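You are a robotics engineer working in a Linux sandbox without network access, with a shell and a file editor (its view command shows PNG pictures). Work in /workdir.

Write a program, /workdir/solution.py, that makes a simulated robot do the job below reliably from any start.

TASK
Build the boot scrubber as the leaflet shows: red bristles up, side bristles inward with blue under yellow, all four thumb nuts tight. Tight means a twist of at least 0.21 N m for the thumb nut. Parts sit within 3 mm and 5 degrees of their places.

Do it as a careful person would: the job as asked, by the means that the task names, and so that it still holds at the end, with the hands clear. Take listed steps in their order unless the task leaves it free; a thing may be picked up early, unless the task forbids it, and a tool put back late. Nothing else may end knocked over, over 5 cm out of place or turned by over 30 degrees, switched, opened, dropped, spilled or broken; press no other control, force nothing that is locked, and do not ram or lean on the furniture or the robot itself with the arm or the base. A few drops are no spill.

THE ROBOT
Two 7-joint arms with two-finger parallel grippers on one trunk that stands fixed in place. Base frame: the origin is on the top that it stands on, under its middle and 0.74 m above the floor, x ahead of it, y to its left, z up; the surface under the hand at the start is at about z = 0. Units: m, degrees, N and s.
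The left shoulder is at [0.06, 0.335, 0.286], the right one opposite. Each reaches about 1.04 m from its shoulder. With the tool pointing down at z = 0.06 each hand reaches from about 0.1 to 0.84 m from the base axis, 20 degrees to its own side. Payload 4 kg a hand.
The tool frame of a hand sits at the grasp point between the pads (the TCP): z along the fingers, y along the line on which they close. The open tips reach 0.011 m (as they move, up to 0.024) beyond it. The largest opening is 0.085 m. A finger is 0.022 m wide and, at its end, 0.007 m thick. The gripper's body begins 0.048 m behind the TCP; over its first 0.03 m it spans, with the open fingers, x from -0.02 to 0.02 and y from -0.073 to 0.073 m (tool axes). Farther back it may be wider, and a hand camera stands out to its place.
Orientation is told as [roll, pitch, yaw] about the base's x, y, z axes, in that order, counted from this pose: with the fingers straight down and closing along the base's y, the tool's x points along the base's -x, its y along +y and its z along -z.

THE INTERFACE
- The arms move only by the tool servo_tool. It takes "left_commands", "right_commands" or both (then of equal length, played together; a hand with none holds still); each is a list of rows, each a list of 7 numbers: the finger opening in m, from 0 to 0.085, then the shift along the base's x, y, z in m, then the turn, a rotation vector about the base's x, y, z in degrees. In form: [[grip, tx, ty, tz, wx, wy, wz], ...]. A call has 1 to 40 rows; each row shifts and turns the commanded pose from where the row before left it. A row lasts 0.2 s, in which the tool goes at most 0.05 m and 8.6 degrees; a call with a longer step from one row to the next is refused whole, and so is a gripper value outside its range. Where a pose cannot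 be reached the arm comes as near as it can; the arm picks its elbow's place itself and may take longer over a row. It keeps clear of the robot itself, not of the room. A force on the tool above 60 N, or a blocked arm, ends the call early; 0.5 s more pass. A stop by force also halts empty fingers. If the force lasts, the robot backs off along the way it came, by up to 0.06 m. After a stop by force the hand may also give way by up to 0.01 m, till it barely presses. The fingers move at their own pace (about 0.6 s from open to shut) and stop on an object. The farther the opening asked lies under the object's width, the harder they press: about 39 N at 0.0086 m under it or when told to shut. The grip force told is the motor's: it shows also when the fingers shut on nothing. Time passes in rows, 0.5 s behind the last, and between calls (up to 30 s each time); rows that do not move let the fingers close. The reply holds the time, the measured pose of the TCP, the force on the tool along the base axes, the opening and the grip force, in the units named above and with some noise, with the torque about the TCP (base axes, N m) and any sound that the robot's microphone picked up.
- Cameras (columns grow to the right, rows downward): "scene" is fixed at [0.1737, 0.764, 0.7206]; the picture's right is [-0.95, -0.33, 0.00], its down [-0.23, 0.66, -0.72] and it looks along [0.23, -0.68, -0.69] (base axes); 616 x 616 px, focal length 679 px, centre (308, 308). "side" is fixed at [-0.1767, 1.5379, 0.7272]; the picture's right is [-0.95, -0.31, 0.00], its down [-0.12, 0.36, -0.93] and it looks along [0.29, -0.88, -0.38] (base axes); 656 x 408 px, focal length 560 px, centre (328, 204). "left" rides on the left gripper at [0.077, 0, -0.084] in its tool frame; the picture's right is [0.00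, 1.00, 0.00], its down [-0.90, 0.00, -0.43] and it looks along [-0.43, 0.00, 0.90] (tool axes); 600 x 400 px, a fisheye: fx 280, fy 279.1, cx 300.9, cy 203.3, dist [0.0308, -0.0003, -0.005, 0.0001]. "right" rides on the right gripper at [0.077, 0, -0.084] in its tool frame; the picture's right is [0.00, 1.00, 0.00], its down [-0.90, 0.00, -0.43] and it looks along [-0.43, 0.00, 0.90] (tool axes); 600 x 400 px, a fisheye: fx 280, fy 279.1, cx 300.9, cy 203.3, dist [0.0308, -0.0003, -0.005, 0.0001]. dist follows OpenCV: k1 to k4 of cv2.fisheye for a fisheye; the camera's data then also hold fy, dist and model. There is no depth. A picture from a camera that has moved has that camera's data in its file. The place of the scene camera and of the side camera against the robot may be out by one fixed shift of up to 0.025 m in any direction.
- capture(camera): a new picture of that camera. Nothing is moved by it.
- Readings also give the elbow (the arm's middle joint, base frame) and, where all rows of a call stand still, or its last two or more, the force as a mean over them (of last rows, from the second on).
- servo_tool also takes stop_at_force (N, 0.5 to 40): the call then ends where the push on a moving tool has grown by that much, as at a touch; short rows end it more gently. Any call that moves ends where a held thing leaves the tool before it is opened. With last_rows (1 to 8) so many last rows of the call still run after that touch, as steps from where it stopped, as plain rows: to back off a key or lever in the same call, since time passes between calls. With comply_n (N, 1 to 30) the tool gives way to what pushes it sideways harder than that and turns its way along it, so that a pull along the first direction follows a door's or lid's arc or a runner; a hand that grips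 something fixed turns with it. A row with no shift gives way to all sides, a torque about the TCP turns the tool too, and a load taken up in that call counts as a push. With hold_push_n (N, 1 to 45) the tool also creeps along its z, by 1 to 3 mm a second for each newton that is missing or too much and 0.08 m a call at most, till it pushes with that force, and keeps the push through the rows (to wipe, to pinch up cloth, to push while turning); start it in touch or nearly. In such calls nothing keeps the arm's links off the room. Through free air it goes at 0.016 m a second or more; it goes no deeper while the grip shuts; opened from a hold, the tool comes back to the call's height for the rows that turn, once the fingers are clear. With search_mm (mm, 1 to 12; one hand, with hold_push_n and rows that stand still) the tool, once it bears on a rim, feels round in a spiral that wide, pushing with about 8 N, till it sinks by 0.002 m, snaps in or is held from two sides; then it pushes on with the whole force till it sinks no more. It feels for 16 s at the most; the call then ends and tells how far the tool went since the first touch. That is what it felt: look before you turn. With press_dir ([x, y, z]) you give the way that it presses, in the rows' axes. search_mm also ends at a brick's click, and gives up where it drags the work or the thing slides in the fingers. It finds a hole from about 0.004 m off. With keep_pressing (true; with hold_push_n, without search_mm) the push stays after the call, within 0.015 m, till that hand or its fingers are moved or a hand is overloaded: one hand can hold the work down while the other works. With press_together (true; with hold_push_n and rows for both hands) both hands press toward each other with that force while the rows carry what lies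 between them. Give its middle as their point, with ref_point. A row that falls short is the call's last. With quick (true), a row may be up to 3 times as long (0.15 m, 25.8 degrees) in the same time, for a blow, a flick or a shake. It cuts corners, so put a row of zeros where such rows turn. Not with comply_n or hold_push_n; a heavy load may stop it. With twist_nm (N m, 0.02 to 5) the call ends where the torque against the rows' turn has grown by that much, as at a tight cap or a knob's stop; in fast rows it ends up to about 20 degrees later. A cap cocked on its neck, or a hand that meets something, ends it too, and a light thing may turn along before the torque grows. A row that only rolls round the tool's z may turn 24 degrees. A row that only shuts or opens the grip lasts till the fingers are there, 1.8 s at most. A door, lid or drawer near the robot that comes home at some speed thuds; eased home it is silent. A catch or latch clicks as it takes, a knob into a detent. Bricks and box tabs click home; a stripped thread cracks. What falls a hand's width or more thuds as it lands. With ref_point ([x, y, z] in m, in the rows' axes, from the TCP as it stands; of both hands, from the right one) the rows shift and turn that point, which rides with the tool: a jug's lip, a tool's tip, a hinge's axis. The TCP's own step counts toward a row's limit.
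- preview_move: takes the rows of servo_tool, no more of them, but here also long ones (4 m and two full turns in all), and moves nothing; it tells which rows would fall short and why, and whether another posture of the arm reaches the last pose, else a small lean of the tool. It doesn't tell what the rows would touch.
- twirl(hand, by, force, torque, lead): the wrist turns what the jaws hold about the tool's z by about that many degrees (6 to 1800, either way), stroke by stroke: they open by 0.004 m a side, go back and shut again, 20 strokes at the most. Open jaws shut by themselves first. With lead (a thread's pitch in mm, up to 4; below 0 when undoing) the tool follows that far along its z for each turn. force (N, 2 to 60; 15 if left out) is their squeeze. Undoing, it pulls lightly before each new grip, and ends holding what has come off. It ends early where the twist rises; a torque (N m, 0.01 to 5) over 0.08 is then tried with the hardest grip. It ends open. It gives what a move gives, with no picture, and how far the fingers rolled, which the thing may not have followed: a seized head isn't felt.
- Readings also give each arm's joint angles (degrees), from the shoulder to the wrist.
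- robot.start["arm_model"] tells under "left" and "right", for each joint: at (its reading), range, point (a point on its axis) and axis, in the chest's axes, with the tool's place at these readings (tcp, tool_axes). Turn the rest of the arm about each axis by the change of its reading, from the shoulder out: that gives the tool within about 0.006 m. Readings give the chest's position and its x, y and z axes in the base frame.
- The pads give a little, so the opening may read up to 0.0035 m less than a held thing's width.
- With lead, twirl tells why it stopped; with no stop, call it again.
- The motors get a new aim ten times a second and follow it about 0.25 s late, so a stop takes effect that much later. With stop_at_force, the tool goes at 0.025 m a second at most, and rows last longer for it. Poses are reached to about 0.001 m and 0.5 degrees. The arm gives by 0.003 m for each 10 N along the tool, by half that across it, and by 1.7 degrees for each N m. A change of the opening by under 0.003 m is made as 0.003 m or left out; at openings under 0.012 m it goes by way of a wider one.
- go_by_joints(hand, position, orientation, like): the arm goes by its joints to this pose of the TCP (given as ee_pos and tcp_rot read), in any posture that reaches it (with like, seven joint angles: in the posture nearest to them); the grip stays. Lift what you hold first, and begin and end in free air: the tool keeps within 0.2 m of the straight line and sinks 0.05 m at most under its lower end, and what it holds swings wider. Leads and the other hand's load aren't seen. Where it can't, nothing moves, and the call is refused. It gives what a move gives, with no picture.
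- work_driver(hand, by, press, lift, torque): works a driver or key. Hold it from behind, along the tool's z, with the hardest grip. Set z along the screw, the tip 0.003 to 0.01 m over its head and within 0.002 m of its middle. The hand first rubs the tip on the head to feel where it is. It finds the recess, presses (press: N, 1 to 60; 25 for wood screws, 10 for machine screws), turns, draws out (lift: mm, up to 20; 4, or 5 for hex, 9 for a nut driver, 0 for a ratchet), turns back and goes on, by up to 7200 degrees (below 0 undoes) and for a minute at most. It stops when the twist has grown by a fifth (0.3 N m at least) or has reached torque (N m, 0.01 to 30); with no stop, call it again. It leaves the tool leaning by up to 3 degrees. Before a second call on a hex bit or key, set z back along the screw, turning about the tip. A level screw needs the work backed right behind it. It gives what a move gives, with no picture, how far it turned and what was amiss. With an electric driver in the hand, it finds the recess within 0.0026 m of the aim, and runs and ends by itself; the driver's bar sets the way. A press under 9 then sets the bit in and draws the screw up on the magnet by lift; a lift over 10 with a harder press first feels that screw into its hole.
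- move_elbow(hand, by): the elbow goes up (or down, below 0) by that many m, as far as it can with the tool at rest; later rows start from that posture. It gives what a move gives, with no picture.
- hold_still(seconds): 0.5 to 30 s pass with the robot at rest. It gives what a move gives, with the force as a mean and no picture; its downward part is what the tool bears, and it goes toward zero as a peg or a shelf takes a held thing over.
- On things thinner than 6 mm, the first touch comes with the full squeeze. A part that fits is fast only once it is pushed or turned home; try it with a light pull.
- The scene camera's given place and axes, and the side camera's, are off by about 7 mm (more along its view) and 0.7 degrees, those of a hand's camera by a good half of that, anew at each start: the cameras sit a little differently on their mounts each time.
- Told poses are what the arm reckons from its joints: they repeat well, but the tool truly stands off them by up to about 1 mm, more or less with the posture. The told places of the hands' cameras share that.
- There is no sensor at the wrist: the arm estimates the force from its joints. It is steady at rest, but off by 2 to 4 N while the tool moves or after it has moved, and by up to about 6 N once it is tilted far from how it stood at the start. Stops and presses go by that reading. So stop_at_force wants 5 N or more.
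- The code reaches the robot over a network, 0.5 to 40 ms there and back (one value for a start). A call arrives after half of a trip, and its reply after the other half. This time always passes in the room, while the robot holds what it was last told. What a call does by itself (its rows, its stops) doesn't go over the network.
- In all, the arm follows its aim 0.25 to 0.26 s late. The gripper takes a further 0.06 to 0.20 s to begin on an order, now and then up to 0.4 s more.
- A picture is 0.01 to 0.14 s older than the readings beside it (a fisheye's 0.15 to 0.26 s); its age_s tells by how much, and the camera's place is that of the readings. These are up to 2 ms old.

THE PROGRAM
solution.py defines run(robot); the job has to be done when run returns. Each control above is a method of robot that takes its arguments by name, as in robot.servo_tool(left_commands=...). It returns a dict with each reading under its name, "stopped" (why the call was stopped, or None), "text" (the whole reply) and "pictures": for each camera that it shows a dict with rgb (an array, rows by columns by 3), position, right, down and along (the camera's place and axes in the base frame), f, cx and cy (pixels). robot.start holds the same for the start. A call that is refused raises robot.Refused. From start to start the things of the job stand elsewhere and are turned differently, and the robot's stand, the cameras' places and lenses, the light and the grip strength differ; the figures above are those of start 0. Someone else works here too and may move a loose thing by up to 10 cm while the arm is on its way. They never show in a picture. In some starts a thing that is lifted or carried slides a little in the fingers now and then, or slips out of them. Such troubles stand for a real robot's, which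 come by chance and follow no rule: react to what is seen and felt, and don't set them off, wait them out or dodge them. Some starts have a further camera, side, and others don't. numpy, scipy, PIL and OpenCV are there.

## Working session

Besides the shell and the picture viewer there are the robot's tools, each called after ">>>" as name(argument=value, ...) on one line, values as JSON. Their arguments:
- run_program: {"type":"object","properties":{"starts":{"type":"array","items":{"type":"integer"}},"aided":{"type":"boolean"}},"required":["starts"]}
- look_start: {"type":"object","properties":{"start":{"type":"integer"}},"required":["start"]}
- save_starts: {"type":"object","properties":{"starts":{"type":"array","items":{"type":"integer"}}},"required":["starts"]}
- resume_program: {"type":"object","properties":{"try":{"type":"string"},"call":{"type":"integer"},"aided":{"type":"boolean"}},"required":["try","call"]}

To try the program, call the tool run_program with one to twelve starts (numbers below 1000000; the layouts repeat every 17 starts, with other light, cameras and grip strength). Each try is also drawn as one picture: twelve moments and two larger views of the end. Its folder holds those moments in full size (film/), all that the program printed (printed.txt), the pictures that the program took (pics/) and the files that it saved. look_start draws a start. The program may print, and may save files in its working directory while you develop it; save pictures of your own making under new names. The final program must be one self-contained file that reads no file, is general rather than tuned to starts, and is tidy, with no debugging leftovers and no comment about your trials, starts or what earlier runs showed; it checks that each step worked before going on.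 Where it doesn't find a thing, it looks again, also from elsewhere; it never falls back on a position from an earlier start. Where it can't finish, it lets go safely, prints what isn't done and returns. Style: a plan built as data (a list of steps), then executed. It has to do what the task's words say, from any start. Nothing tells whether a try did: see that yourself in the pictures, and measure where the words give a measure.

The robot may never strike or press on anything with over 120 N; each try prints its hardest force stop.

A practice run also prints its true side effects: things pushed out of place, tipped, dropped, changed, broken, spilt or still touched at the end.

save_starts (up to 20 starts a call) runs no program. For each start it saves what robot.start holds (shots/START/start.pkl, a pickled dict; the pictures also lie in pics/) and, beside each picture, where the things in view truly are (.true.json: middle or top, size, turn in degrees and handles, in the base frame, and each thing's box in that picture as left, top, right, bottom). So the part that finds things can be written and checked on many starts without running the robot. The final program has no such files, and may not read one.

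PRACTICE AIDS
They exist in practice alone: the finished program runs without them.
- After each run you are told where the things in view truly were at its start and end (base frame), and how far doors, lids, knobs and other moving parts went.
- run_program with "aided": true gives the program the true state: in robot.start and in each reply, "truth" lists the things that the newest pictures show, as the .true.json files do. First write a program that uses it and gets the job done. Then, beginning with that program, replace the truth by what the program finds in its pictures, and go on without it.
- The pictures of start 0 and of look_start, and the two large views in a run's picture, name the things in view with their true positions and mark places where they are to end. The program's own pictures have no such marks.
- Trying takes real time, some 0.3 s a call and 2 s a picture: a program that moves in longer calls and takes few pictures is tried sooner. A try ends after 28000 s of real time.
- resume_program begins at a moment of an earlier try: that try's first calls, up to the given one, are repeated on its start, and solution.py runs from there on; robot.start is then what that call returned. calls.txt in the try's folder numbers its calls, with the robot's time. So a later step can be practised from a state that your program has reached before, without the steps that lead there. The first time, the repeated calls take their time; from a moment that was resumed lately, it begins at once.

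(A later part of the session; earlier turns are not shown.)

```bash
cd /workdir; sed -n '/STEP fit the mud bar/,/STEP fit blue brush 1/p' runs/015_start55/log.txt | cut -c1-300 | head -24; echo; sed -n '/STEP fit the mud bar/,/STEP fit blue brush 1/p' runs/015_start66/log.txt | cut -c1-250 | grep -v refit | head -40
```

```text
[551 63 t278.5] STEP fit the mud bar
[552 63 t278.5]   move right [ 433. -161.    0.] yaw 90 rest (0, 0, 0) grasp [ 0.  0. 39.] lean 0/0 op 30 goal [196.  43.  10.] eff 0.7 0.2 room 20.0 6.2
[563 64 t287.6]     refit mud bar v36 m 0.80 sup 1/1 d 0.3 err [ 0.  -0.3  0.3] tilt 0/0
[569 64 t292.2]     refit mud bar v37 m 0.92 sup 1/1 d 0.5 err [ 0.5 -0.4  0.4] tilt 0/0
[579 64 t299.9]     DROP mud bar row 1/16 [ 409.5 -140.5  200.3]
fit the mud bar: dropped on purpose
[779 107 t314.1]   recognise mud bar T v38-40 ['[ 425. -152.    0.] m0.64 err [-0.1 -0.4  0.2] tilt 0/0'] TRUE [([0.425, -0.152, 0.022], -89.0, 0)]
[779 107 t314.1]   move right [ 425. -152.    0.] yaw 91 rest (0, 0, 0) grasp [-12.   0.  39.] lean 0/0 op 30 goal [196.  43.  10.] eff 0.6 0.2 room 20.0 6.2
[811 108 t350.2]     refit mud bar v41 m 0.85 sup 1/1 d 0.3 err [ 0.2 -0.5  0.2] tilt 0/0
[817 108 t354.7]     refit mud bar v42 m 0.90 sup 1/1 d 1.1 err [ 0.6 -1.5  0.2] tilt 0/0
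[827 108 t360.5]     SOUND heard thud
[827 108 t362.5]     MOVE from [ 425.2 -140.9   64.7] y-89 [ 26.4  34.1  -1.2 111.9   1.5  34.1  62.7] to [195.3  54.5  78.6] y-85 l0 got [355.2 -81.7 200.5] y-88 [ 35.8  17.4  -5.4 107.    2.2  55.3  50.2] [ 165.1 -260.9  687.1] [ 1.9 -1.   0.9]
fit the mud bar: the right arm didn't get to its goal (stopped in row 7 (right hand): the held thing left the tool; the commanded pose is now the measured one)
[972 153 t376.9]   recognise mud bar T v43-45 ['[ 387. -121.   13.] m0.75 err [-0.6 -0.2  0.5] tilt 102/104'] TRUE [([0.366, -0.122, 0.008], -86.0, 104)]
[975 154 t376.9]   move right [ 387. -121.   13.] yaw 95 rest (102, 0, 0) grasp [12. 29.  3.] lean 12/62 op 30 goal [ 368. -152.   18.] eff 1.8 7.3 room 11.9 9.3
[1003 154 t413.0]     refit mud bar v46 m 0.62 sup 1/1 d 0.8 err [-1.3 -0.4  0.5] tilt 102/104
[1008 154 t417.4]     refit mud bar v47 m 0.73 sup 1/1 d 1.6 err [-2.9 -0.6  0.5] tilt 102/104
fit the mud bar: the mud bar had to be laid down for a better grip
[1028 154 t434.5]     MOVE from [ 405.4 -205.9   55.2] y-136 [-12.1  64.7  -8.1  84.2 -27.5  85.   66.1] to [ 433.5 -234.    76.4] y-136 l62 got [ 421.7 -229.1   76.6] y-137 [-13.6  64.4  -7.6  79.3 -26.1  91.4  64.3] [ 426.9 -423.8  469. ] [ 0.   2.  -4.6]
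fit the mud bar: the right arm didn't get to its goal (stopped in row 1 (right hand): the arm was blocked (hand on something outside); the commanded pose is now the measured one)
[1029 154 t436.4]     MOVE from [ 421.4 -229.4   76.6] y-137 [-13.5  64.4  -7.6  79.2 -26.   91.4  64.3] to [ 450.  -257.3   97.3] y-137 l63 got [ 418.7 -230.6   79.6] y-137 [-13.6  64.3  -7.6  79.3 -25.8  92.1  64.1] [ 426.9 -423.8  469. ] [ 0.7  0.1 -3.8]
fit the mud bar: the right arm didn't get to its goal (stopped in row 2 (right hand): the arm was blocked (hand on something outside); the commanded pose is now the measured one)
[1031 154 t438.4]     MOVE from [ 418.8 -230.7   79.5] y-137 [-13.6  64.3  -7.6  79.2 -25.8  92.1  64.1] to [ 447.8 -258.5   99.8] y-137 l63 got [ 414.9 -232.4   84.4] y-138 [-13.7  64.3  -7.7  79.2 -25.4  93.3  63.9] [ 427.1 -424.9  468.9] [ 0.9  1.6 -3.5]
fit the mud bar: the right arm didn't get to its goal (stopped in row 2 (right hand): the arm was blocked (hand on something outside); the commanded pose is now the measured one)

[526 53 t312.8] STEP fit the mud bar
[527 53 t312.8]   move right [ 503. -180.    1.] yaw 84 rest (0, 0, 0) grasp [ 0.  0. 39.] lean 0/0 op 30 goal [230.  31.  11.] eff 0.7 0.3 room 18.0 6.2
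[551 53 t332.9]     DROP mud bar row 3/17 [ 427.7 -123.2  200.8]
fit the mud bar: dropped on purpose
[612 78 t346.9]   recognise mud bar T v42-44 [] TRUE [([0.52, -0.155, 0.008], -85.0, 104)]
[793 111 t383.3]   recognise mud bar T v45-47 [] TRUE [([0.52, -0.155, 0.008], -85.0, 104)]
[962 147 t431.9]   recognise mud bar T v48-50 [] TRUE [([0.52, -0.155, 0.008], -85.0, 104)]
[1063 167 t473.2]   recognise mud bar T v51-53 [] TRUE [([0.52, -0.155, 0.008], -85.0, 104)]
[1124 186 t509.3]   recognise mud bar T v54-56 ['[ 498. -156.   13.] m0.88 err [-0.3  0.6  0.7] tilt 102/104'] TRUE [([0.52, -0.155, 0.008], -85.0, 104)]
[1128 188 t509.3]   move right [ 498. -156.   13.] yaw -85 rest (102, 0, 0) grasp [ 0. 29.  3.] lean 12/62 op 16 goal [ 508. -226.   18.] eff 3.4 6.4 room 8.5 20.0
fit the mud bar: the mud bar had to be laid down for a better grip
[1243 205 t573.4]   recognise mud bar T v59-61 ['[ 508. -212.   13.] m0.71 err [-1.4  1.5  0.6] tilt 102/104'] TRUE [([0.509, -0.192, 0.008], 0.0, 104)]
[1245 206 t573.4]   move right [ 508. -212.   13.] yaw 1 rest (102, 0, 0) grasp [12. 29.  3.] lean 12/62 op 30 goal [ 508. -226.   18.] eff 1.4 6.4 room 14.9 20.0
fit the mud bar: the mud bar had to be laid down for a better grip
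[1361 228 t632.8]   recognise mud bar T v64-66 ['[ 507. -209.   13.] m0.64 err [-1.4  1.8  0.4] tilt 102/104'] TRUE [([0.508, -0.189, 0.008], 0.0, 104)]
[1364 230 t632.8]   move right [ 507. -209.   13.] yaw 2 rest (102, 0, 0) grasp [ 1. 30.  3.] lean 14/62 op 30 goal [ 508. -226.   19.] eff 1.7 6.5 room 20.0 20.0
fit the mud bar: the mud bar had to be laid down for a better grip
[1460 253 t697.1]   recognise mud bar T v69-71 [] TRUE [([0.511, -0.194, 0.008], -2.0, 104)]
[1533 281 t732.5]   recognise mud bar T v72-74 [] TRUE [([0.511, -0.194, 0.008], -2.0, 104)]
[1653 311 t778.7]   recognise mud bar T v75-77 [] TRUE [([0.511, -0.194, 0.008], -2.0, 104)]
[1720 329 t822.4]   recognise mud bar T v78-80 [] TRUE [([0.511, -0.194, 0.008], -2.0, 104)]
[1865 357 t855.4]   recognise mud bar T v81-83 ['[ 510. -215.   13.] m0.74 err [-0.6  0.6  0.5] tilt 102/104'] TRUE [([0.511, -0.194, 0.008], -2.0, 104)]
[1869 358 t855.4]   move right [ 510. -215.   13.] yaw -2 rest (102, 0, 0) grasp [24. 29.  3.] lean 12/62 op 30 goal [ 508. -226.   18.] eff 1.5 6.4 room 20.0 20.0
fit the mud bar: the mud bar had to be laid down for a better grip
[2029 380 t925.4]   recognise mud bar T v86-88 ['[ 509. -215.   13.] m0.82 err [-0.7  0.1  0.5] tilt 102/104'] TRUE [([0.512, -0.194, 0.008], -6.0, 104)]
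[2040 384 t925.4]   pull mud bar [ 509. -215.   13.] ('right', array([-50.,   0.]), 'lean 0')
[2070 384 t959.7]     feel hit [0.7 0.6 7.7] F [-0.7 -0.2  2.2] w 0.0  
[2073 384 t959.7]     drag None [(array([ 464.1, -211.6,   48.6]), [2.8, -1.6, 8.5])]
fit the mud bar: the mud bar had to be pulled into the open
[2098 386 t979.1]   move right [ 464. -213.   13.] yaw -5 rest (102, 0, 0) grasp [ 0. 29.  3.] lean 12/62 op 30 goal [ 508. -226.   18.] eff 1.5 6.4 room 20.0 20.0
fit the mud bar: the mud bar had to be laid down for a better grip
[2210 406 t1021.3]   recognise mud bar T v94-96 ['[ 508. -212.   13.] m0.73 err [-1.5  0.9  0.3] tilt 102/104'] TRUE [([0.508, -0.191, 0.008], 2.0, 104)]
[2213 407 t1021.3]   move right [ 508. -212.   13.] yaw 3 rest (102, 0, 0) grasp [12. 29.  3.] lean 12/62 op 30 goal [ 508. -226.   18.] eff 1.4 6.4 room 16.5 20.0
fit the mud bar: the mud bar had to be laid down for a better grip
[2332 427 t1082.9]   recognise mud bar T v99-101 ['[ 507. -209.   13.] m0.60 err [-1.5  2.8  0.3] tilt 102/104'] TRUE [([0.508, -0.19, 0.008], -1.0, 104)]
[2335 428 t1082.9]   move right [ 507. -209.   13.] yaw 2 rest (102, 0, 0) grasp [ 1. 30.  3.] lean 14/62 op 30 goal [ 508. -226.   19.] eff 1.7 6.5 room 20.0 20.0
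fit the mud bar: the mud bar had to be laid down for a better grip
[2443 448 t1145.1]   recognise mud bar T v104-106 ['[ 508. -213.   13.] m0.74 err [-1.   0.9  0.5] tilt 102/104'] TRUE [([0.508, -0.192, 0.008], 2.0, 104)]
[2446 449 t1145.1]   move right [ 508. -213.   13.] yaw 2 rest (102, 0, 0) grasp [24. 29.  3.] lean 12/62 op 30 goal [ 508. -226.   18.] eff 1.4 6.4 room 20.0 20.0
fit the mud bar: the mud bar had to be laid down for a better grip
```

```bash
cd /workdir; sed -n '/STEP screw on thumb nut 3/,$p' runs/015_start53/log.txt | cut -c1-230 | grep -v "^screw" | sed -n 1,50p
```

```text
[3665 814 t1564.2] STEP screw on thumb nut 3
[3769 886 t1577.8]   recognise thumb nut T v157-159 [] TRUE [([0.371, 0.029, 0.033], 40.0, 158)]
[3849 924 t1619.6]   recognise thumb nut T v160-162 [] TRUE [([0.371, 0.029, 0.033], 40.0, 158)]
[3931 961 t1660.5]   recognise thumb nut T v163-165 [] TRUE [([0.371, 0.029, 0.033], 40.0, 158)]
[4023 986 t1709.3]   recognise thumb nut T v166-168 [] TRUE [([0.371, 0.029, 0.033], 40.0, 158)]
[4102 1028 t1745.3]   recognise thumb nut T v169-171 [] TRUE [([0.371, 0.029, 0.033], 40.0, 158)]
[4202 1082 t1786.2]   recognise thumb nut T v172-174 [] TRUE [([0.371, 0.029, 0.033], 40.0, 158)]
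[4305 1135 t1833.6]   recognise thumb nut T v175-177 [] TRUE [([0.371, 0.029, 0.033], 40.0, 158)]
[4309 1140 t1833.6]   pull thumb nut [ 111. -301.   15.] ('right', array([47., 17.]), 'lean 56')
[4362 1140 t1877.3]     drag None [(array([ 181. , -264.5,   25. ]), [2.6, 0.4, -1.0])]
[4390 1140 t1897.4]     refit thumb nut v180 m 0.16 sup 0/3 d 2.5 err [46.8 19.   0.1] tilt 90/90
[4419 1168 t1897.4]   recognise thumb nut T v178-180 ['[ 112. -302.   15.] m0.80 err [-0.8  0.7  0.2] tilt 90/90'] TRUE [([0.371, 0.029, 0.033], 40.0, 158), ([0.111, -0.295, 0.015], 14.0, 90)]
[4466 1169 t1941.2]     refit base v183 m 0.66 sup 3/3 d 1.4 
[4530 1233 t1941.2]   recognise thumb nut T v181-183 [] TRUE [([0.371, 0.029, 0.033], 40.0, 158)]
[4612 1264 t1987.5]   recognise thumb nut T v184-186 [] TRUE [([0.371, 0.029, 0.033], 40.0, 158)]
[4696 1291 t2030.0]   recognise thumb nut T v187-189 [] TRUE [([0.371, 0.029, 0.033], 40.0, 158)]
[4768 1301 t2074.2]   recognise thumb nut T v190-192 [] TRUE [([0.371, 0.029, 0.033], 40.0, 158)]
[4824 1323 t2095.5]   recognise thumb nut T v193-195 [] TRUE [([0.371, 0.029, 0.033], 40.0, 158)]
[4921 1381 t2128.3]   recognise thumb nut T v196-198 [] TRUE [([0.371, 0.029, 0.033], 40.0, 158)]
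[5015 1424 t2175.0]   recognise thumb nut T v199-201 [] TRUE [([0.371, 0.029, 0.033], 40.0, 158)]
[5019 1428 t2175.0]   pull thumb nut [ 112. -302.   15.] ('right', array([ 9., 49.]), 'lean 56')
[5066 1428 t2218.5]     drag None [(array([ 122.8, -214.9,   23.9]), [0.0, -1.5, 0.7])]
[5089 1428 t2238.2]     refit thumb nut v204 m 0.11 sup 0/3 d 4.6 err [ 5.3 47.8  0.2] tilt 90/90
[5118 1457 t2238.2]   recognise thumb nut T v202-204 ['[ 112. -302.   15.] m0.79 err [-1.1  0.3  0. ] tilt 90/90'] TRUE [([0.371, 0.029, 0.033], 40.0, 158), ([0.111, -0.295, 0.015], 14.0, 90)]
[5122 1461 t2238.2]   pull thumb nut [ 112. -302.   15.] ('right', array([ 56., -21.]), 'lean 56')
[5177 1461 t2278.4]     drag None [(array([ 189.4, -320.6,   22.8]), [-1.0, 0.6, 8.7])]
[5211 1461 t2299.6]     refit thumb nut v207 m 0.12 sup 0/3 d 5.0 err [ 57.4 -24.    0. ] tilt 90/90
[5236 1486 t2299.6]   recognise thumb nut T v205-207 ['[ 113. -302.   15.] m0.79 err [-0.4  0.7 -0.3] tilt 90/90'] TRUE [([0.371, 0.029, 0.033], 40.0, 158), ([0.111, -0.295, 0.015], 14.0, 90)]
[5240 1490 t2299.6]   pull thumb nut [ 113. -302.   15.] ('right', array([47., 17.]), 'lean 56')
[5286 1490 t2338.1]     drag None [(array([ 182. , -265.3,   24.8]), [-1.0, -1.0, 1.6])]
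[5314 1490 t2358.4]     refit thumb nut v210 m 0.14 sup 0/3 d 1.8 err [46.2 19.4 -0.2] tilt 90/90
[5339 1515 t2358.4]   recognise thumb nut T v208-210 ['[ 112. -302.   15.] m0.79 err [-0.9  0.7  0.1] tilt 90/90'] TRUE [([0.371, 0.029, 0.033], 40.0, 158), ([0.111, -0.295, 0.015], 14.0, 90)]
[5342 1519 t2358.4]   pull thumb nut [ 112. -302.   15.] ('right', array([ 9., 49.]), 'lean 56')
[5384 1519 t2396.3]     drag None [(array([ 121.9, -216.7,   24. ]), [-0.5, -3.6, 5.9])]
[5409 1519 t2416.2]     refit thumb nut v213 m 0.11 sup 0/3 d 1.6 err [ 6.9 48.1  0. ] tilt 90/90
[5438 1549 t2416.2]   recognise thumb nut T v211-213 ['[ 112. -302.   15.] m0.82 err [-1.2  0.4  0.2] tilt 90/90'] TRUE [([0.371, 0.029, 0.033], 40.0, 158), ([0.111, -0.295, 0.015], 14.0, 90)]
[5442 1553 t2416.2]   pull thumb nut [ 112. -302.   15.] ('right', array([ 56., -21.]), 'lean 56')
[5487 1553 t2456.1]     drag None [(array([ 188.1, -320.6,   22.9]), [-2.4, 1.0, 9.6])]
[5514 1553 t2477.2]     refit thumb nut v216 m 0.09 sup 0/3 d 2.1 err [ 55.6 -19.4   0.2] tilt 90/90
[5530 1569 t2477.2]   recognise thumb nut T v214-216 ['[ 113. -302.   15.] m0.76 err [-0.3  0.7 -0.3] tilt 90/90'] TRUE [([0.371, 0.029, 0.033], 40.0, 158), ([0.111, -0.295, 0.015], 14.0, 90)]
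[5533 1572 t2477.2]   pull thumb nut [ 113. -302.   15.] ('right', array([47., 17.]), 'lean 56')
[5571 1572 t2506.2]     drag None [(array([ 182. , -265.1,   24.8]), [0.7, -0.2, 0.0])]
[5605 1572 t2526.5]     refit thumb nut v219 m 0.14 sup 0/3 d 1.4 err [46.4 16.2 -0.4] tilt 90/90
[5624 1592 t2526.5]   recognise thumb nut T v217-219 ['[ 112. -302.   15.] m0.81 err [-0.8  0.4 -0.1] tilt 90/90'] TRUE [([0.371, 0.029, 0.033], 40.0, 158), ([0.111, -0.295, 0.015], 14.0, 90)]
[5628 1595 t2526.5]   pull thumb nut [ 112. -302.   15.] ('right', array([ 9., 49.]), 'lean 56')
[5672 1595 t2558.5]     drag None [(array([ 123.3, -214.9,   24. ]), [0.8, -0.2, 1.8])]
[5701 1596 t2578.2]     refit thumb nut v222 m 0.15 sup 0/3 d 4.8 err [ 5.2 51.4 -0.1] tilt 90/90
[5738 1632 t2578.2]   recognise thumb nut T v220-222 ['[ 112. -302.   15.] m0.75 err [-1.2  0.2 -0.1] tilt 90/90'] TRUE [([0.371, 0.029, 0.033], 40.0, 158), ([0.111, -0.295, 0.015], 14.0, 90)]
[5743 1637 t2578.2]   pull thumb nut [ 112. -302.   15.] ('right', array([ 56., -21.]), 'lean 56')
[5789 1637 t2618.2]     drag None [(array([ 189.7, -321.3,   22.6]), [-1.6, 2.4, 7.8])]
```

```bash
cd /workdir; sed -n '/STEP screw on thumb nut 1/,$p' runs/015_start55/log.txt | cut -c1-230 | grep -v "^screw" | grep -v inhand | tail -42; sed -n '200,214p' runs/015_start64/log.txt | cut -c1-230
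```

```text
[2942 425 t1297.1]     search [-0.8 -1.1 -8.1] F [ 2.1 -1.7  0.9]  it sank and bears again, or is held from two side
[2949 425 t1299.8]   joined thumb nut [1.2 1.7] err [-0.4 -0.6 -0.5] tilt 0/0
[2949 425 t1299.8] STEP screw on thumb nut 3
[2949 425 t1299.8]   move left [380. 370.  -0.] yaw 0 rest (0, 0, 0) grasp [ 0.  0. 26.] lean 0/0 op 54 goal [224. 138. 131.] eff 0.1 0.1 room 20.0 11.1
[2959 425 t1307.2]     refit thumb nut v124 m 0.96 sup 1/1 d 0.3 err [-0.2 -0.2 -0.4] tilt 0/0
[2965 425 t1311.5]     refit thumb nut v125 m 0.84 sup 1/1 d 0.2 err [-0.1 -0.5 -0.4] tilt 0/0
[3007 426 t1330.2]     feel hit [ 0.4 -0.7  4.3] F [0.5 0.5 0.9] w 30.8  
[3013 426 t1333.0]   joined thumb nut [0.8 0.4] err [-0.7  0.4 -0.4] tilt 0/0
[3013 426 t1333.0] STEP screw on thumb nut 4
[3013 426 t1333.0]   move left [499. 360.  -0.] yaw -0 rest (0, 0, 0) grasp [ 0.  0. 26.] lean 0/0 op 54 goal [368. 150. 131.] eff 0.0 0.1 room 20.0 11.1
[3020 426 t1337.6]     refit thumb nut v129 m 0.90 sup 1/1 d 0.4 err [ 0.5 -0.  -0.4] tilt 0/0
[3026 426 t1342.2]     refit thumb nut v130 m 0.82 sup 1/1 d 0.4 err [ 0.6 -0.4 -0.4] tilt 0/0
[3042 426 t1348.0]     SOUND heard thud
[3042 426 t1351.0]     DROP thumb nut row 7/11 [367.2 149.9 187.1]
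[3193 507 t1366.4]   recognise thumb nut T v131-133 [] TRUE [([0.365, 0.17, 0.024], 29.0, 90)]
[3351 595 t1407.5]   recognise thumb nut T v134-136 [] TRUE [([0.365, 0.17, 0.024], 29.0, 90)]
[3435 641 t1449.1]   recognise thumb nut T v137-139 ['[361. 177.  23.] m0.70 err [ 0.3  0.2 -0.3] tilt 88/90'] TRUE [([0.365, 0.17, 0.024], 29.0, 90)]
[3441 647 t1449.1]   pull thumb nut [361. 177.  23.] ('left', array([-12.,  69.]), 'lean 56')
[3493 647 t1491.3]     drag None [(array([349.5, 259.1,  18.4]), [5.3, -7.1, 10.8])]
[3520 647 t1514.0]     refit thumb nut v142 m 0.21 sup 0/3 d 1.0 err [-0.9 75.5 -0.3] tilt 88/90
[3569 694 t1514.0]   recognise thumb nut T v140-142 ['[350. 171.  23.] m0.69 err [ 0.5 -0.2 -0.7] tilt 89/90'] TRUE [([0.353, 0.164, 0.024], 29.0, 90)]
[3574 699 t1514.0]   pull thumb nut [350. 171.  23.] ('left', array([-12.,  69.]), 'lean 56')
[3615 699 t1555.7]     drag None [(array([338.7, 254.1,  18.3]), [2.6, -5.5, 8.1])]
[3637 699 t1579.4]     refit thumb nut v145 m 0.30 sup 0/3 d 2.3 err [-12.8  67.6  -0.6] tilt 89/90
[3708 757 t1579.4]   recognise thumb nut T v143-145 ['[349. 171.  23.] m0.73 err [ 0.1 -0.3 -0.6] tilt 87/90'] TRUE [([0.353, 0.164, 0.024], 29.0, 90)]
[3717 763 t1579.4]   pull thumb nut [349. 171.  23.] ('left', array([-12.,  69.]), 'lean 56')
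[3758 763 t1622.1]     drag None [(array([337.7, 253.1,  18.6]), [3.2, -5.5, 8.2])]
[3785 763 t1645.3]     refit thumb nut v148 m 0.27 sup 0/3 d 0.7 err [-11.9  68.   -0.6] tilt 87/90
[3850 828 t1645.3]   recognise thumb nut T v146-148 ['[350. 171.  24.] m0.70 err [0.4 0.  0.8] tilt 87/90'] TRUE [([0.353, 0.164, 0.024], 29.0, 90)]
[3854 832 t1645.3]   pull thumb nut [350. 171.  24.] ('left', array([-12.,  69.]), 'lean 56')
[3901 832 t1687.2]     drag None [(array([338. , 253.1,  18.5]), [3.8, -7.1, 10.6])]
[3929 833 t1710.6]     refit thumb nut v151 m 0.31 sup 0/3 d 2.2 err [-12.5  67.7   0.8] tilt 87/90
[3991 885 t1710.6]   recognise thumb nut T v149-151 ['[350. 170.  23.] m0.72 err [ 0.5 -0.5  0.1] tilt 85/90'] TRUE [([0.353, 0.164, 0.024], 29.0, 90)]
[3996 890 t1710.6]   pull thumb nut [350. 170.  23.] ('left', array([-12.,  69.]), 'lean 56')
[4039 890 t1752.5]     drag None [(array([338.3, 252.5,  18.4]), [4.7, -7.6, 13.3])]
[4062 890 t1775.4]     refit thumb nut v154 m 0.29 sup 0/3 d 1.9 err [-10.4  67.7   0.1] tilt 85/90
[4114 938 t1775.4]   recognise thumb nut T v152-154 ['[350. 170.  23.] m0.71 err [ 0.5 -0.3 -0.7] tilt 87/90'] TRUE [([0.353, 0.164, 0.024], 29.0, 90)]
[4119 943 t1775.4]   pull thumb nut [350. 170.  23.] None
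GAVE UP screw on thumb nut 4 there is no room to take the thumb nut
[4143 943 t1807.0] STEP take the hands away
The boot scrubber is built.
[4146 943 t1810.0] END
[2181 190 t1069.2]     refit thumb nut v126 m 0.80 sup 1/1 d 0.2 err [-0.3 -0.2 -0.3] tilt 0/0
[2194 190 t1076.4]     inhand v127 m 0.67 [ 0.   0.3 -0. ] [-0.   0.2 -0.4] err [-0.9  0.2  0.4] tilt 0/0
[2202 191 t1080.1]     inhand v128 m 0.65 [ 0.   0.1 -0. ] [-0.5  0.2  0.3] err [-0.3  0.1 -0.9] tilt 0/0
[2213 191 t1084.8]     feel hit [0.  0.6 3.5] F [-0.3 -1.5 -1.3] w 30.8  
[2221 191 t1087.5]   joined thumb nut [0.6 0.4] err [-0.   0.1  0.2] tilt 0/0
[2221 191 t1087.5] STEP screw on thumb nut 4
[2226 193 t1087.5]   move right [ 330. -282.   16.] yaw -0 rest (0, 180, 0) grasp [-11.   0. -10.] lean 50/40 op 54 goal [ 356. -212.   15.] eff 5.3 5.1 room 18.2 12.6
[2238 193 t1097.6]     refit thumb nut v130 m 0.83 sup 1/1 d 0.6 err [ 0.3 -0.   0.1] tilt 180/180
[2244 193 t1102.0]     refit thumb nut v131 m 0.94 sup 1/1 d 0.4 err [-0.1 -0.   0.1] tilt 180/180
[2254 193 t1110.5]     DROP thumb nut row 6/27 [ 340.1 -250.6   90.9]
screw on thumb nut 4: dropped on purpose
[2298 200 t1126.2]   recognise thumb nut T v132-134 ['[ 331. -261.   15.] m0.83 err [ 0.1  0.2 -0.5] tilt 180/180'] TRUE [([0.331, -0.261, 0.008], -69.0, 180)]
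[2303 202 t1126.2]   move right [ 331. -261.   15.] yaw 0 rest (0, 180, 0) grasp [-11.   0. -10.] lean 50/40 op 54 goal [ 292. -317.   15.] eff 6.2 4.5 room 20.0 20.0
[2327 202 t1149.2]     refit thumb nut v135 m 0.77 sup 1/1 d 0.3 err [ 0.2  0.4 -0.5] tilt 180/180
[2333 202 t1153.6]     refit thumb nut v136 m 0.83 sup 1/1 d 0.6 err [ 0.8  0.3 -0.5] tilt 180/180
```

```bash
cd /workdir; grep -H "left the tool\|didn't come along" runs/01[1-5]_start*/log.txt | sed 's/the commanded.*//' | cut -c1-150
```

```text
runs/012_start21/log.txt:fit red brush 1, bristles up: the red brush didn't come along
runs/012_start21/log.txt:fit red brush 1, bristles up: the left arm didn't get to its goal (stopped in row 6 (left hand): the held thing left the tool
runs/013_start22/log.txt:fit the mud bar: the right arm didn't get to its goal (stopped in row 18 (right hand): the held thing left the tool; 
runs/013_start25/log.txt:screw on thumb nut 2: the right arm didn't get to its goal (stopped in row 5 (right hand): the held thing left the tool; 
runs/013_start27/log.txt:fit red brush 1, bristles up: the red brush didn't come along
runs/015_start52/log.txt:fit red brush 3, bristles up: the left arm didn't get to its goal (stopped in row 18 (left hand): the held thing left the too
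runs/015_start52/log.txt:[2851 469 t1299.2]     feel hit [-0.1 -0.6  0.2] F [2.2 1.9 0. ] w 0.0  stopped in row 6 (right hand): the held thing left th
runs/015_start52/log.txt:fit rail 1: the rail didn't come along
runs/015_start54/log.txt:[668 35 t413.0]     feel hit [-0.1 -0.6  2. ] F [-0.7  0.1 -0.5] w 0.0  stopped in row 6 (right hand): the held thing left th
runs/015_start54/log.txt:fit blue brush 2: the blue brush didn't come along
runs/015_start54/log.txt:[752 43 t453.1]     feel hit [-0.2  0.4  0.5] F [0.3 0.8 1.2] w 29.7  stopped in row 6 (left hand): the held thing left the t
runs/015_start54/log.txt:fit blue brush 2: the blue brush didn't come along
runs/015_start55/log.txt:fit the mud bar: the right arm didn't get to its goal (stopped in row 7 (right hand): the held thing left the tool; 
runs/015_start58/log.txt:fit red brush 1, bristles up: the left arm didn't get to its goal (stopped in row 4 (left hand): the held thing left the tool
runs/015_start58/log.txt:fit rail 2: the left arm didn't get to its goal (stopped in row 4 (left hand): the held thing left the tool; 
runs/015_start64/log.txt:fit red brush 2, bristles up: the left arm didn't get to its goal (stopped in row 10 (left hand): the held thing left the too
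```

```bash
cd /workdir; grep -n "fit red\|pull \|DROP\|GAVE\|move " runs/015_start65/log.txt | cut -c1-200 | head -50; grep -n "recognise red brush T" runs/015_start65/log.txt | cut -c1-260 | head -12
```

```text
12:[170 17 t92.8] STEP fit red brush 1, bristles up
13:[182 21 t92.8]   move left [432. 256.  -0.] yaw 98 rest (0, 0, 0) grasp [20.  0. 34.] lean 0/0 op 50 goal [420.  61.  10.] eff 1.1 0.5 room 7.7 4.6
14:[204 21 t118.8]     refit red brush v15 m 1.00 sup 1/1 d 0.1 err [ 0.5 -0.2 -0.8] tilt 0/0
15:[210 21 t123.2]     refit red brush v16 m 1.00 sup 1/1 d 0.1 err [ 0.6 -0.2 -0.8] tilt 0/0
16:[227 21 t135.6]     DROP red brush row 17/30 [423.9 125.7 195.2]
17:fit red brush 1, bristles up: dropped on purpose
20:[356 74 t188.6]   move left [502. 140.  51.] yaw -160 rest (0, 90, 0) grasp [-45.   0.  24.] lean 19/30 op 64 goal [436. 288.  25.] eff 2.4 3.7 room 15.4 20.0
21:[389 74 t222.6]     refit red brush v23 m 0.27 sup 0/1 d 3.8 err [-1.6 -0.2  5.3] tilt 76/113
22:fit red brush 1, bristles up: the red brush is no longer where it was
26:[756 158 t319.8]   pull red brush [473. 135.  58.] ('left', array([-19., 108.]), 'lean 0')
29:fit red brush 1, bristles up: the red brush had to be pulled into the open
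30:[810 159 t375.8]     refit red brush v35 m 0.26 sup 0/3 d 1.9 err [105.9  -7.3  30.5] tilt 112/0
34:[1157 249 t458.8]   pull red brush [472. 132.  57.] ('left', array([  3., -20.]), 'lean 0')
37:fit red brush 1, bristles up: the red brush had to be pulled into the open
38:[1201 250 t506.2]     refit red brush v44 m 0.49 sup 2/3 d 18.2 err [ 0.9 -0.7  0.3] tilt 111/113
42:[1493 368 t589.1]   pull red brush [479. 136.  62.] ('left', array([-55.,  95.]), 'lean 0')
44:fit red brush 1, bristles up: the red brush had to be pulled into the open
45:[1552 368 t650.0]     refit red brush v53 m 0.30 sup 0/3 d 1.3 err [ 70.6 -33.7  36.5] tilt 105/0
49:[1910 480 t732.7]   pull red brush [481. 136.  62.] ('left', array([-55.,  95.]), 'lean 0')
51:fit red brush 1, bristles up: the red brush had to be pulled into the open
52:[1971 481 t793.1]     refit red brush v62 m 0.36 sup 0/3 d 26.6 err [ 48.8 -27.7  36.4] tilt 106/0
56:[2312 582 t877.4]   pull red brush [475. 131.  59.] ('left', array([ 3., 20.]), 'lean 0')
58:fit red brush 1, bristles up: the red brush had to be pulled into the open
59:[2365 583 t930.3]     refit red brush v71 m 0.43 sup 1/3 d 18.8 err [-1.7  0.5  0.7] tilt 114/118
63:[2654 690 t1013.4]   pull red brush [478. 133.  63.] ('left', array([-19.,   7.]), 'lean 0')
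66:fit red brush 1, bristles up: the red brush had to be pulled into the open
67:[2724 690 t1073.3]     refit red brush v80 m 0.55 sup 2/3 d 21.5 err [ 1.7 -0.2  2.7] tilt 119/118
70:[2838 763 t1114.7]   move left [498. 128.  58.] yaw -166 rest (0, 90, 0) grasp [-45.   0.  14.] lean 21/30 op 64 goal [436. 288.  25.] eff 2.7 3.7 room 16.9 19.8
71:[2864 763 t1148.1]     refit red brush v84 m 0.38 sup 0/1 d 2.4 err [-16.5  -5.2  12.1] tilt 78/118
72:fit red brush 1, bristles up: the red brush is no longer where it was
75:[2992 828 t1205.6]   move left [496. 129.  56.] yaw -166 rest (0, 90, 0) grasp [-45.   0.  24.] lean 19/30 op 64 goal [436. 288.  25.] eff 2.4 3.7 room 20.0 20.0
76:[3026 828 t1238.1]     refit red brush v91 m 0.43 sup 0/1 d 5.1 err [-13.   -2.4  11.4] tilt 75/118
77:fit red brush 1, bristles up: the red brush is no longer where it was
80:[3212 905 t1295.0]   move left [493. 127.  54.] yaw -170 rest (0, 90, 0) grasp [-44.   0.  17.] lean 24/15 op 64 goal [436. 288.  25.] eff 2.8 2.3 room 20.0 18.5
81:[3236 905 t1328.6]     refit red brush v98 m 0.36 sup 0/1 d 2.7 err [-17.8  -3.3  11.2] tilt 68/118
82:fit red brush 1, bristles up: the red brush is no longer where it was
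86:[3453 997 t1427.9]   pull red brush [478. 131.  59.] ('left', array([  3., -20.]), 'lean 0')
89:fit red brush 1, bristles up: the red brush had to be pulled into the open
90:[3505 997 t1474.1]     refit red brush v110 m 0.32 sup 0/3 d 21.1 err [-1.6 -0.1  0.1] tilt 117/121
100:[3994 1193 t1735.5]   move left [499. 131.  32.] yaw 1 rest (0, 0, 0) grasp [-1.  0. 36.] lean 13/8 op 64 goal [420.  60.  10.] eff 1.6 1.3 room 15.2 3.2
101:[4018 1193 t1765.9]     refit red brush v132 m 0.00 sup 0/0 d 0.0 err [ 0.1 -0.4  0.3] tilt 21/121
102:fit red brush 1, bristles up: the red brush is no longer where it was
106:[4192 1271 t1858.3]   pull red brush [475. 133.  62.] ('left', array([10., 17.]), 'lean 0')
109:fit red brush 1, bristles up: the red brush had to be pulled into the open
110:[4254 1272 t1914.2]     refit red brush v144 m 0.26 sup 0/3 d 4.9 err [5.1 5.7 2.7] tilt 119/110
114:[4456 1387 t1997.2]   pull red brush [474. 149.  56.] ('left', array([ -3., -20.]), 'lean 0')
117:fit red brush 1, bristles up: the red brush had to be pulled into the open
118:[4520 1392 t2056.0]   pull red brush [475. 153.  56.] ('left', array([ -3., -20.]), 'lean 0')
121:fit red brush 1, bristles up: the red brush had to be pulled into the open
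122:GAVE UP fit red brush 1, bristles up it didn't work in 16 attempts
18:[278 46 t152.1]   recognise red brush T v17-19 [] TRUE [([0.49, 0.134, 0.05], -1.0, 113)]
19:[356 73 t188.6]   recognise red brush T v20-22 ['[502. 140.  51.] m0.57 err [-5.2 -1.5  5.3] tilt 76/113'] TRUE [([0.49, 0.134, 0.05], -1.0, 113)]
23:[494 106 t237.4]   recognise red brush T v24-26 [] TRUE [([0.49, 0.134, 0.05], -1.0, 113)]
24:[607 135 t278.8]   recognise red brush T v27-29 [] TRUE [([0.49, 0.134, 0.05], -1.0, 113)]
25:[729 153 t319.8]   recognise red brush T v30-32 ['[473. 135.  58.] m0.81 err [0.6 0.4 0.3] tilt 112/113'] TRUE [([0.49, 0.134, 0.05], -1.0, 113)]
31:[950 201 t375.8]   recognise red brush T v33-35 [] TRUE [([0.49, 0.131, 0.05], 0.0, 113)]
32:[1076 232 t417.5]   recognise red brush T v36-38 [] TRUE [([0.49, 0.131, 0.05], 0.0, 113)]
33:[1144 245 t458.8]   recognise red brush T v39-41 ['[472. 132.  57.] m0.82 err [0.6 0.8 0.4] tilt 111/113'] TRUE [([0.49, 0.131, 0.05], 0.0, 113)]
39:[1273 281 t506.2]   recognise red brush T v42-44 [] TRUE [([0.491, 0.129, 0.05], -3.0, 113)]
40:[1392 323 t547.6]   recognise red brush T v45-47 [] TRUE [([0.491, 0.129, 0.05], -3.0, 113)]
41:[1481 361 t589.1]   recognise red brush T v48-50 ['[479. 136.  62.] m0.58 err [-0.1 -7.7  6.7] tilt 105/113'] TRUE [([0.491, 0.129, 0.05], -3.0, 113)]
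46:[1647 409 t650.0]   recognise red brush T v51-53 [] TRUE [([0.493, 0.129, 0.05], -4.0, 115)]
```

```bash
cd /workdir; cp -r src src_v3; cat dev/ed.py; sed -n '26,28p;34,36p;63,65p' runs/015_start65/log.txt | cut -c1-200; cat dev/s5.py | head -40; grep -h "drag\|feel hit" runs/015_start5[1-4]/log.txt runs/015_start5[689]/log.txt | grep -B1 drag | cut -c1-160 | head -30
```

```text
def sub(f,a,b):
    f='/workdir/src/'+f; s=open(f).read(); assert s.count(a)==1,(f,a,s.count(a)); open(f,'w').write(s.replace(a,b))
def between(f,a,b,new):
    f='/workdir/src/'+f; s=open(f).read(); assert s.count(a)==1,(f,a,s.count(a)); i=s.index(a); j=s.index(b,i) if b else len(s); open(f,'w').write(s[:i]+new+s[j:])
[756 158 t319.8]   pull red brush [473. 135.  58.] ('left', array([-19., 108.]), 'lean 0')
[781 158 t353.2]     feel hit [ 1.1  0.4 10.8] F [ 0.4  1.4 -1.1] w 0.0  
[787 158 t353.2]     drag None [(array([462.7, 243.4,  53.6]), [-0.9, 0.5, 1.0])]
[1157 249 t458.8]   pull red brush [472. 132.  57.] ('left', array([  3., -20.]), 'lean 0')
[1180 249 t487.9]     feel hit [0.5 0.4 6.5] F [-0.1  0.3  0.4] w 0.0  
[1182 249 t487.9]     drag None [(array([485.3, 112. , 127.3]), [-0.1, 2.4, 11.4])]
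[2654 690 t1013.4]   pull red brush [478. 133.  63.] ('left', array([-19.,   7.]), 'lean 0')
[2692 690 t1053.2]     feel hit [-1.7  0.4  7.4] F [-1.1  0.3 -0.2] w 0.0  
[2695 690 t1053.2]     drag None [(array([466.3, 139.5, 100.7]), [0.3, 1.4, 0.3])]
from dev.cases import *
def scene_at(run,n):
    v=lv(run,n); sc=v.scene; first=lv(run,15).scene; first.note_table(); sc.table=first.table
    return v,sc,{Arm(FakeRobot(v.d['reading']),h):0 for h in ('left','right')}
def plan(tag,sc,p,arms,slot=None):
    t=time.time(); m=None
    if slot is not None and p.upright: m=best_move(sc,{p:[(0,sc.base.pose@slot)]},arms,[],90)
    m=m or best_move(sc,{p:free_places(sc,p,arms)},arms,[],OUT_OF_QUESTION); t1=time.time()
    q=best_pull(sc,p,arms,[])
    print(tag,p.kind.name,p.rest()[0].turn,p.pose[:3,3].round(),'%.1fs %.1fs'%(t1-t,time.time()-t1),'\n    move',m and (m.arm.name,m.goal[:3,3].round(),'lean %.0f/%.0f'%(lean_of(p.pose@m.closing),lean_of(m.goal@m.grasp.held)),'eff %.1f %.1f'%(m.arm.effort(p.pose@m.closing),m.arm.effort(m.goal@m.grasp.held))),'\n    pull',q and (q.arm.name,q.way[:2,3].round(),'lean %.0f'%lean_of(q.tool),'room %.1f'%hand_clearance(q.tool,0,sc.obstacles(p),20)))
def nearest(sc,k,xy): return min(sc.parts(k),key=lambda p:np.linalg.norm(p.pose[:2,3]-xy))
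if __name__=='__main__':
    R='014_start'
    for run,n,k,xy in [('42',44,RED,(60,40)),('49',168,NUT,(346,245)),('36',181,NUT,(158,200)),('38',113,BLUE,(309,0))]:
        v,sc,arms=scene_at(R+run,n); plan(run,sc,nearest(sc,k,xy),arms,shift(0,93,80)@spin(z=180) if k is YELLOW else None)
    v,sc,arms=scene_at(R+'39',119); p=Thing(NUT,shift(275,149,8.2)); sc.loose.append(p); plan('39',sc,p,arms,shift(72,93,131.6))
    for run in ('34','44'):
        v,sc,arms=scene_at(R+run,15)
        for k in (RED,BAR,BLUE,RAIL,NUT):
            for r in k.rests[1:]:
                p=sc.parts(k)[0]; old=p.pose; p.pose=shift(*old[:2,3])@spin(z=yaw_of(old))@k.lying(spin(*r.turn))
                t=time.time(); m=best_move(sc,{p:free_places(sc,p,arms)},arms,[],OUT_OF_QUESTION)
                print(run,k.name,r.turn,old[:2,3].round(),'%.1fs'%(time.time()-t), m and (m.arm.name,m.goal[:3,3].round(),'lean %.0f/%.0f'%(lean_of(p.pose@m.closing),lean_of(m.goal@m.grasp.held)),'eff %.1f'%m.arm.effort(m.goal@m.grasp.held)))
                p.pose=old
[2122 300 t943.1]     feel hit [ 0.4 -0.   5.6] F [-0.7  1.   3.6] w 0.0  
[2127 300 t943.1]     drag None [(array([ 317.7, -151.7,   35.4]), [-0.9, 3.4, 10.4])]
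--
[3567 572 t1662.9]     feel hit [ 1.4 -0.   7.2] F [1.5 2.5 1.2] w 0.0  
[3571 572 t1662.9]     drag None [(array([ 299. , -175.2,   50.6]), [1.1, 2.3, 2.4])]
--
[3634 814 t1557.7]     feel hit [-0.6  0.7 12.2] F [-0.9 -0.4  0.5] w 30.1  
[4362 1140 t1877.3]     drag None [(array([ 181. , -264.5,   25. ]), [2.6, 0.4, -1.0])]
[5066 1428 t2218.5]     drag None [(array([ 122.8, -214.9,   23.9]), [0.0, -1.5, 0.7])]
[5177 1461 t2278.4]     drag None [(array([ 189.4, -320.6,   22.8]), [-1.0, 0.6, 8.7])]
[5286 1490 t2338.1]     drag None [(array([ 182. , -265.3,   24.8]), [-1.0, -1.0, 1.6])]
[5384 1519 t2396.3]     drag None [(array([ 121.9, -216.7,   24. ]), [-0.5, -3.6, 5.9])]
[5487 1553 t2456.1]     drag None [(array([ 188.1, -320.6,   22.9]), [-2.4, 1.0, 9.6])]
[5571 1572 t2506.2]     drag None [(array([ 182. , -265.1,   24.8]), [0.7, -0.2, 0.0])]
[5672 1595 t2558.5]     drag None [(array([ 123.3, -214.9,   24. ]), [0.8, -0.2, 1.8])]
[5789 1637 t2618.2]     drag None [(array([ 189.7, -321.3,   22.6]), [-1.6, 2.4, 7.8])]
[5887 1666 t2678.2]     drag None [(array([ 182.1, -264.8,   25.7]), [1.6, 0.1, -1.8])]
[5973 1686 t2727.0]     drag None [(array([ 123.2, -214.9,   29.6]), [0.6, 0.4, 0.2])]
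[6086 1715 t2785.7]     drag None [(array([ 198.7, -324.1,   22.7]), [0.4, 1.3, 7.6])]
[6185 1735 t2837.9]     drag None [(array([ 182.3, -264.6,   26.1]), [3.1, -1.1, 0.2])]
[6278 1760 t2891.4]     drag None [(array([ 122.7, -214.4,   25.4]), [2.4, -0.4, -0.2])]
[6371 1797 t2951.5]     drag None [(array([ 197.9, -324.2,   22.6]), [0.8, 0.6, 8.0])]
[6451 1824 t3008.5]     drag None [(array([ 182.6, -264.9,   25.8]), [2.4, -0.9, -1.5])]
[6544 1845 t3064.2]     drag None [(array([ 182.7, -265.3,   25.8]), [3.4, -1.3, 0.1])]
[6641 1868 t3115.6]     drag None [(array([ 123.8, -214.7,   24.8]), [-0.1, -1.2, -0.4])]
[6732 1903 t3175.6]     drag None [(array([ 198.8, -324.4,   22.7]), [-1.5, 0.4, 9.9])]
[6800 1929 t3231.0]     drag None [(array([ 182.9, -265.2,   25. ]), [2.2, -1.6, -1.4])]
[6873 1948 t3280.6]     drag None [(array([ 122.3, -216. ,   24.1]), [1.1, -3.0, 3.0])]
[7011 1976 t3338.7]     drag None [(array([ 189.6, -321.2,   22.7]), [-0.2, 1.4, 7.5])]
[7125 2000 t3393.6]     drag None [(array([ 182.5, -265.5,   24.9]), [1.3, -2.2, 0.3])]
```

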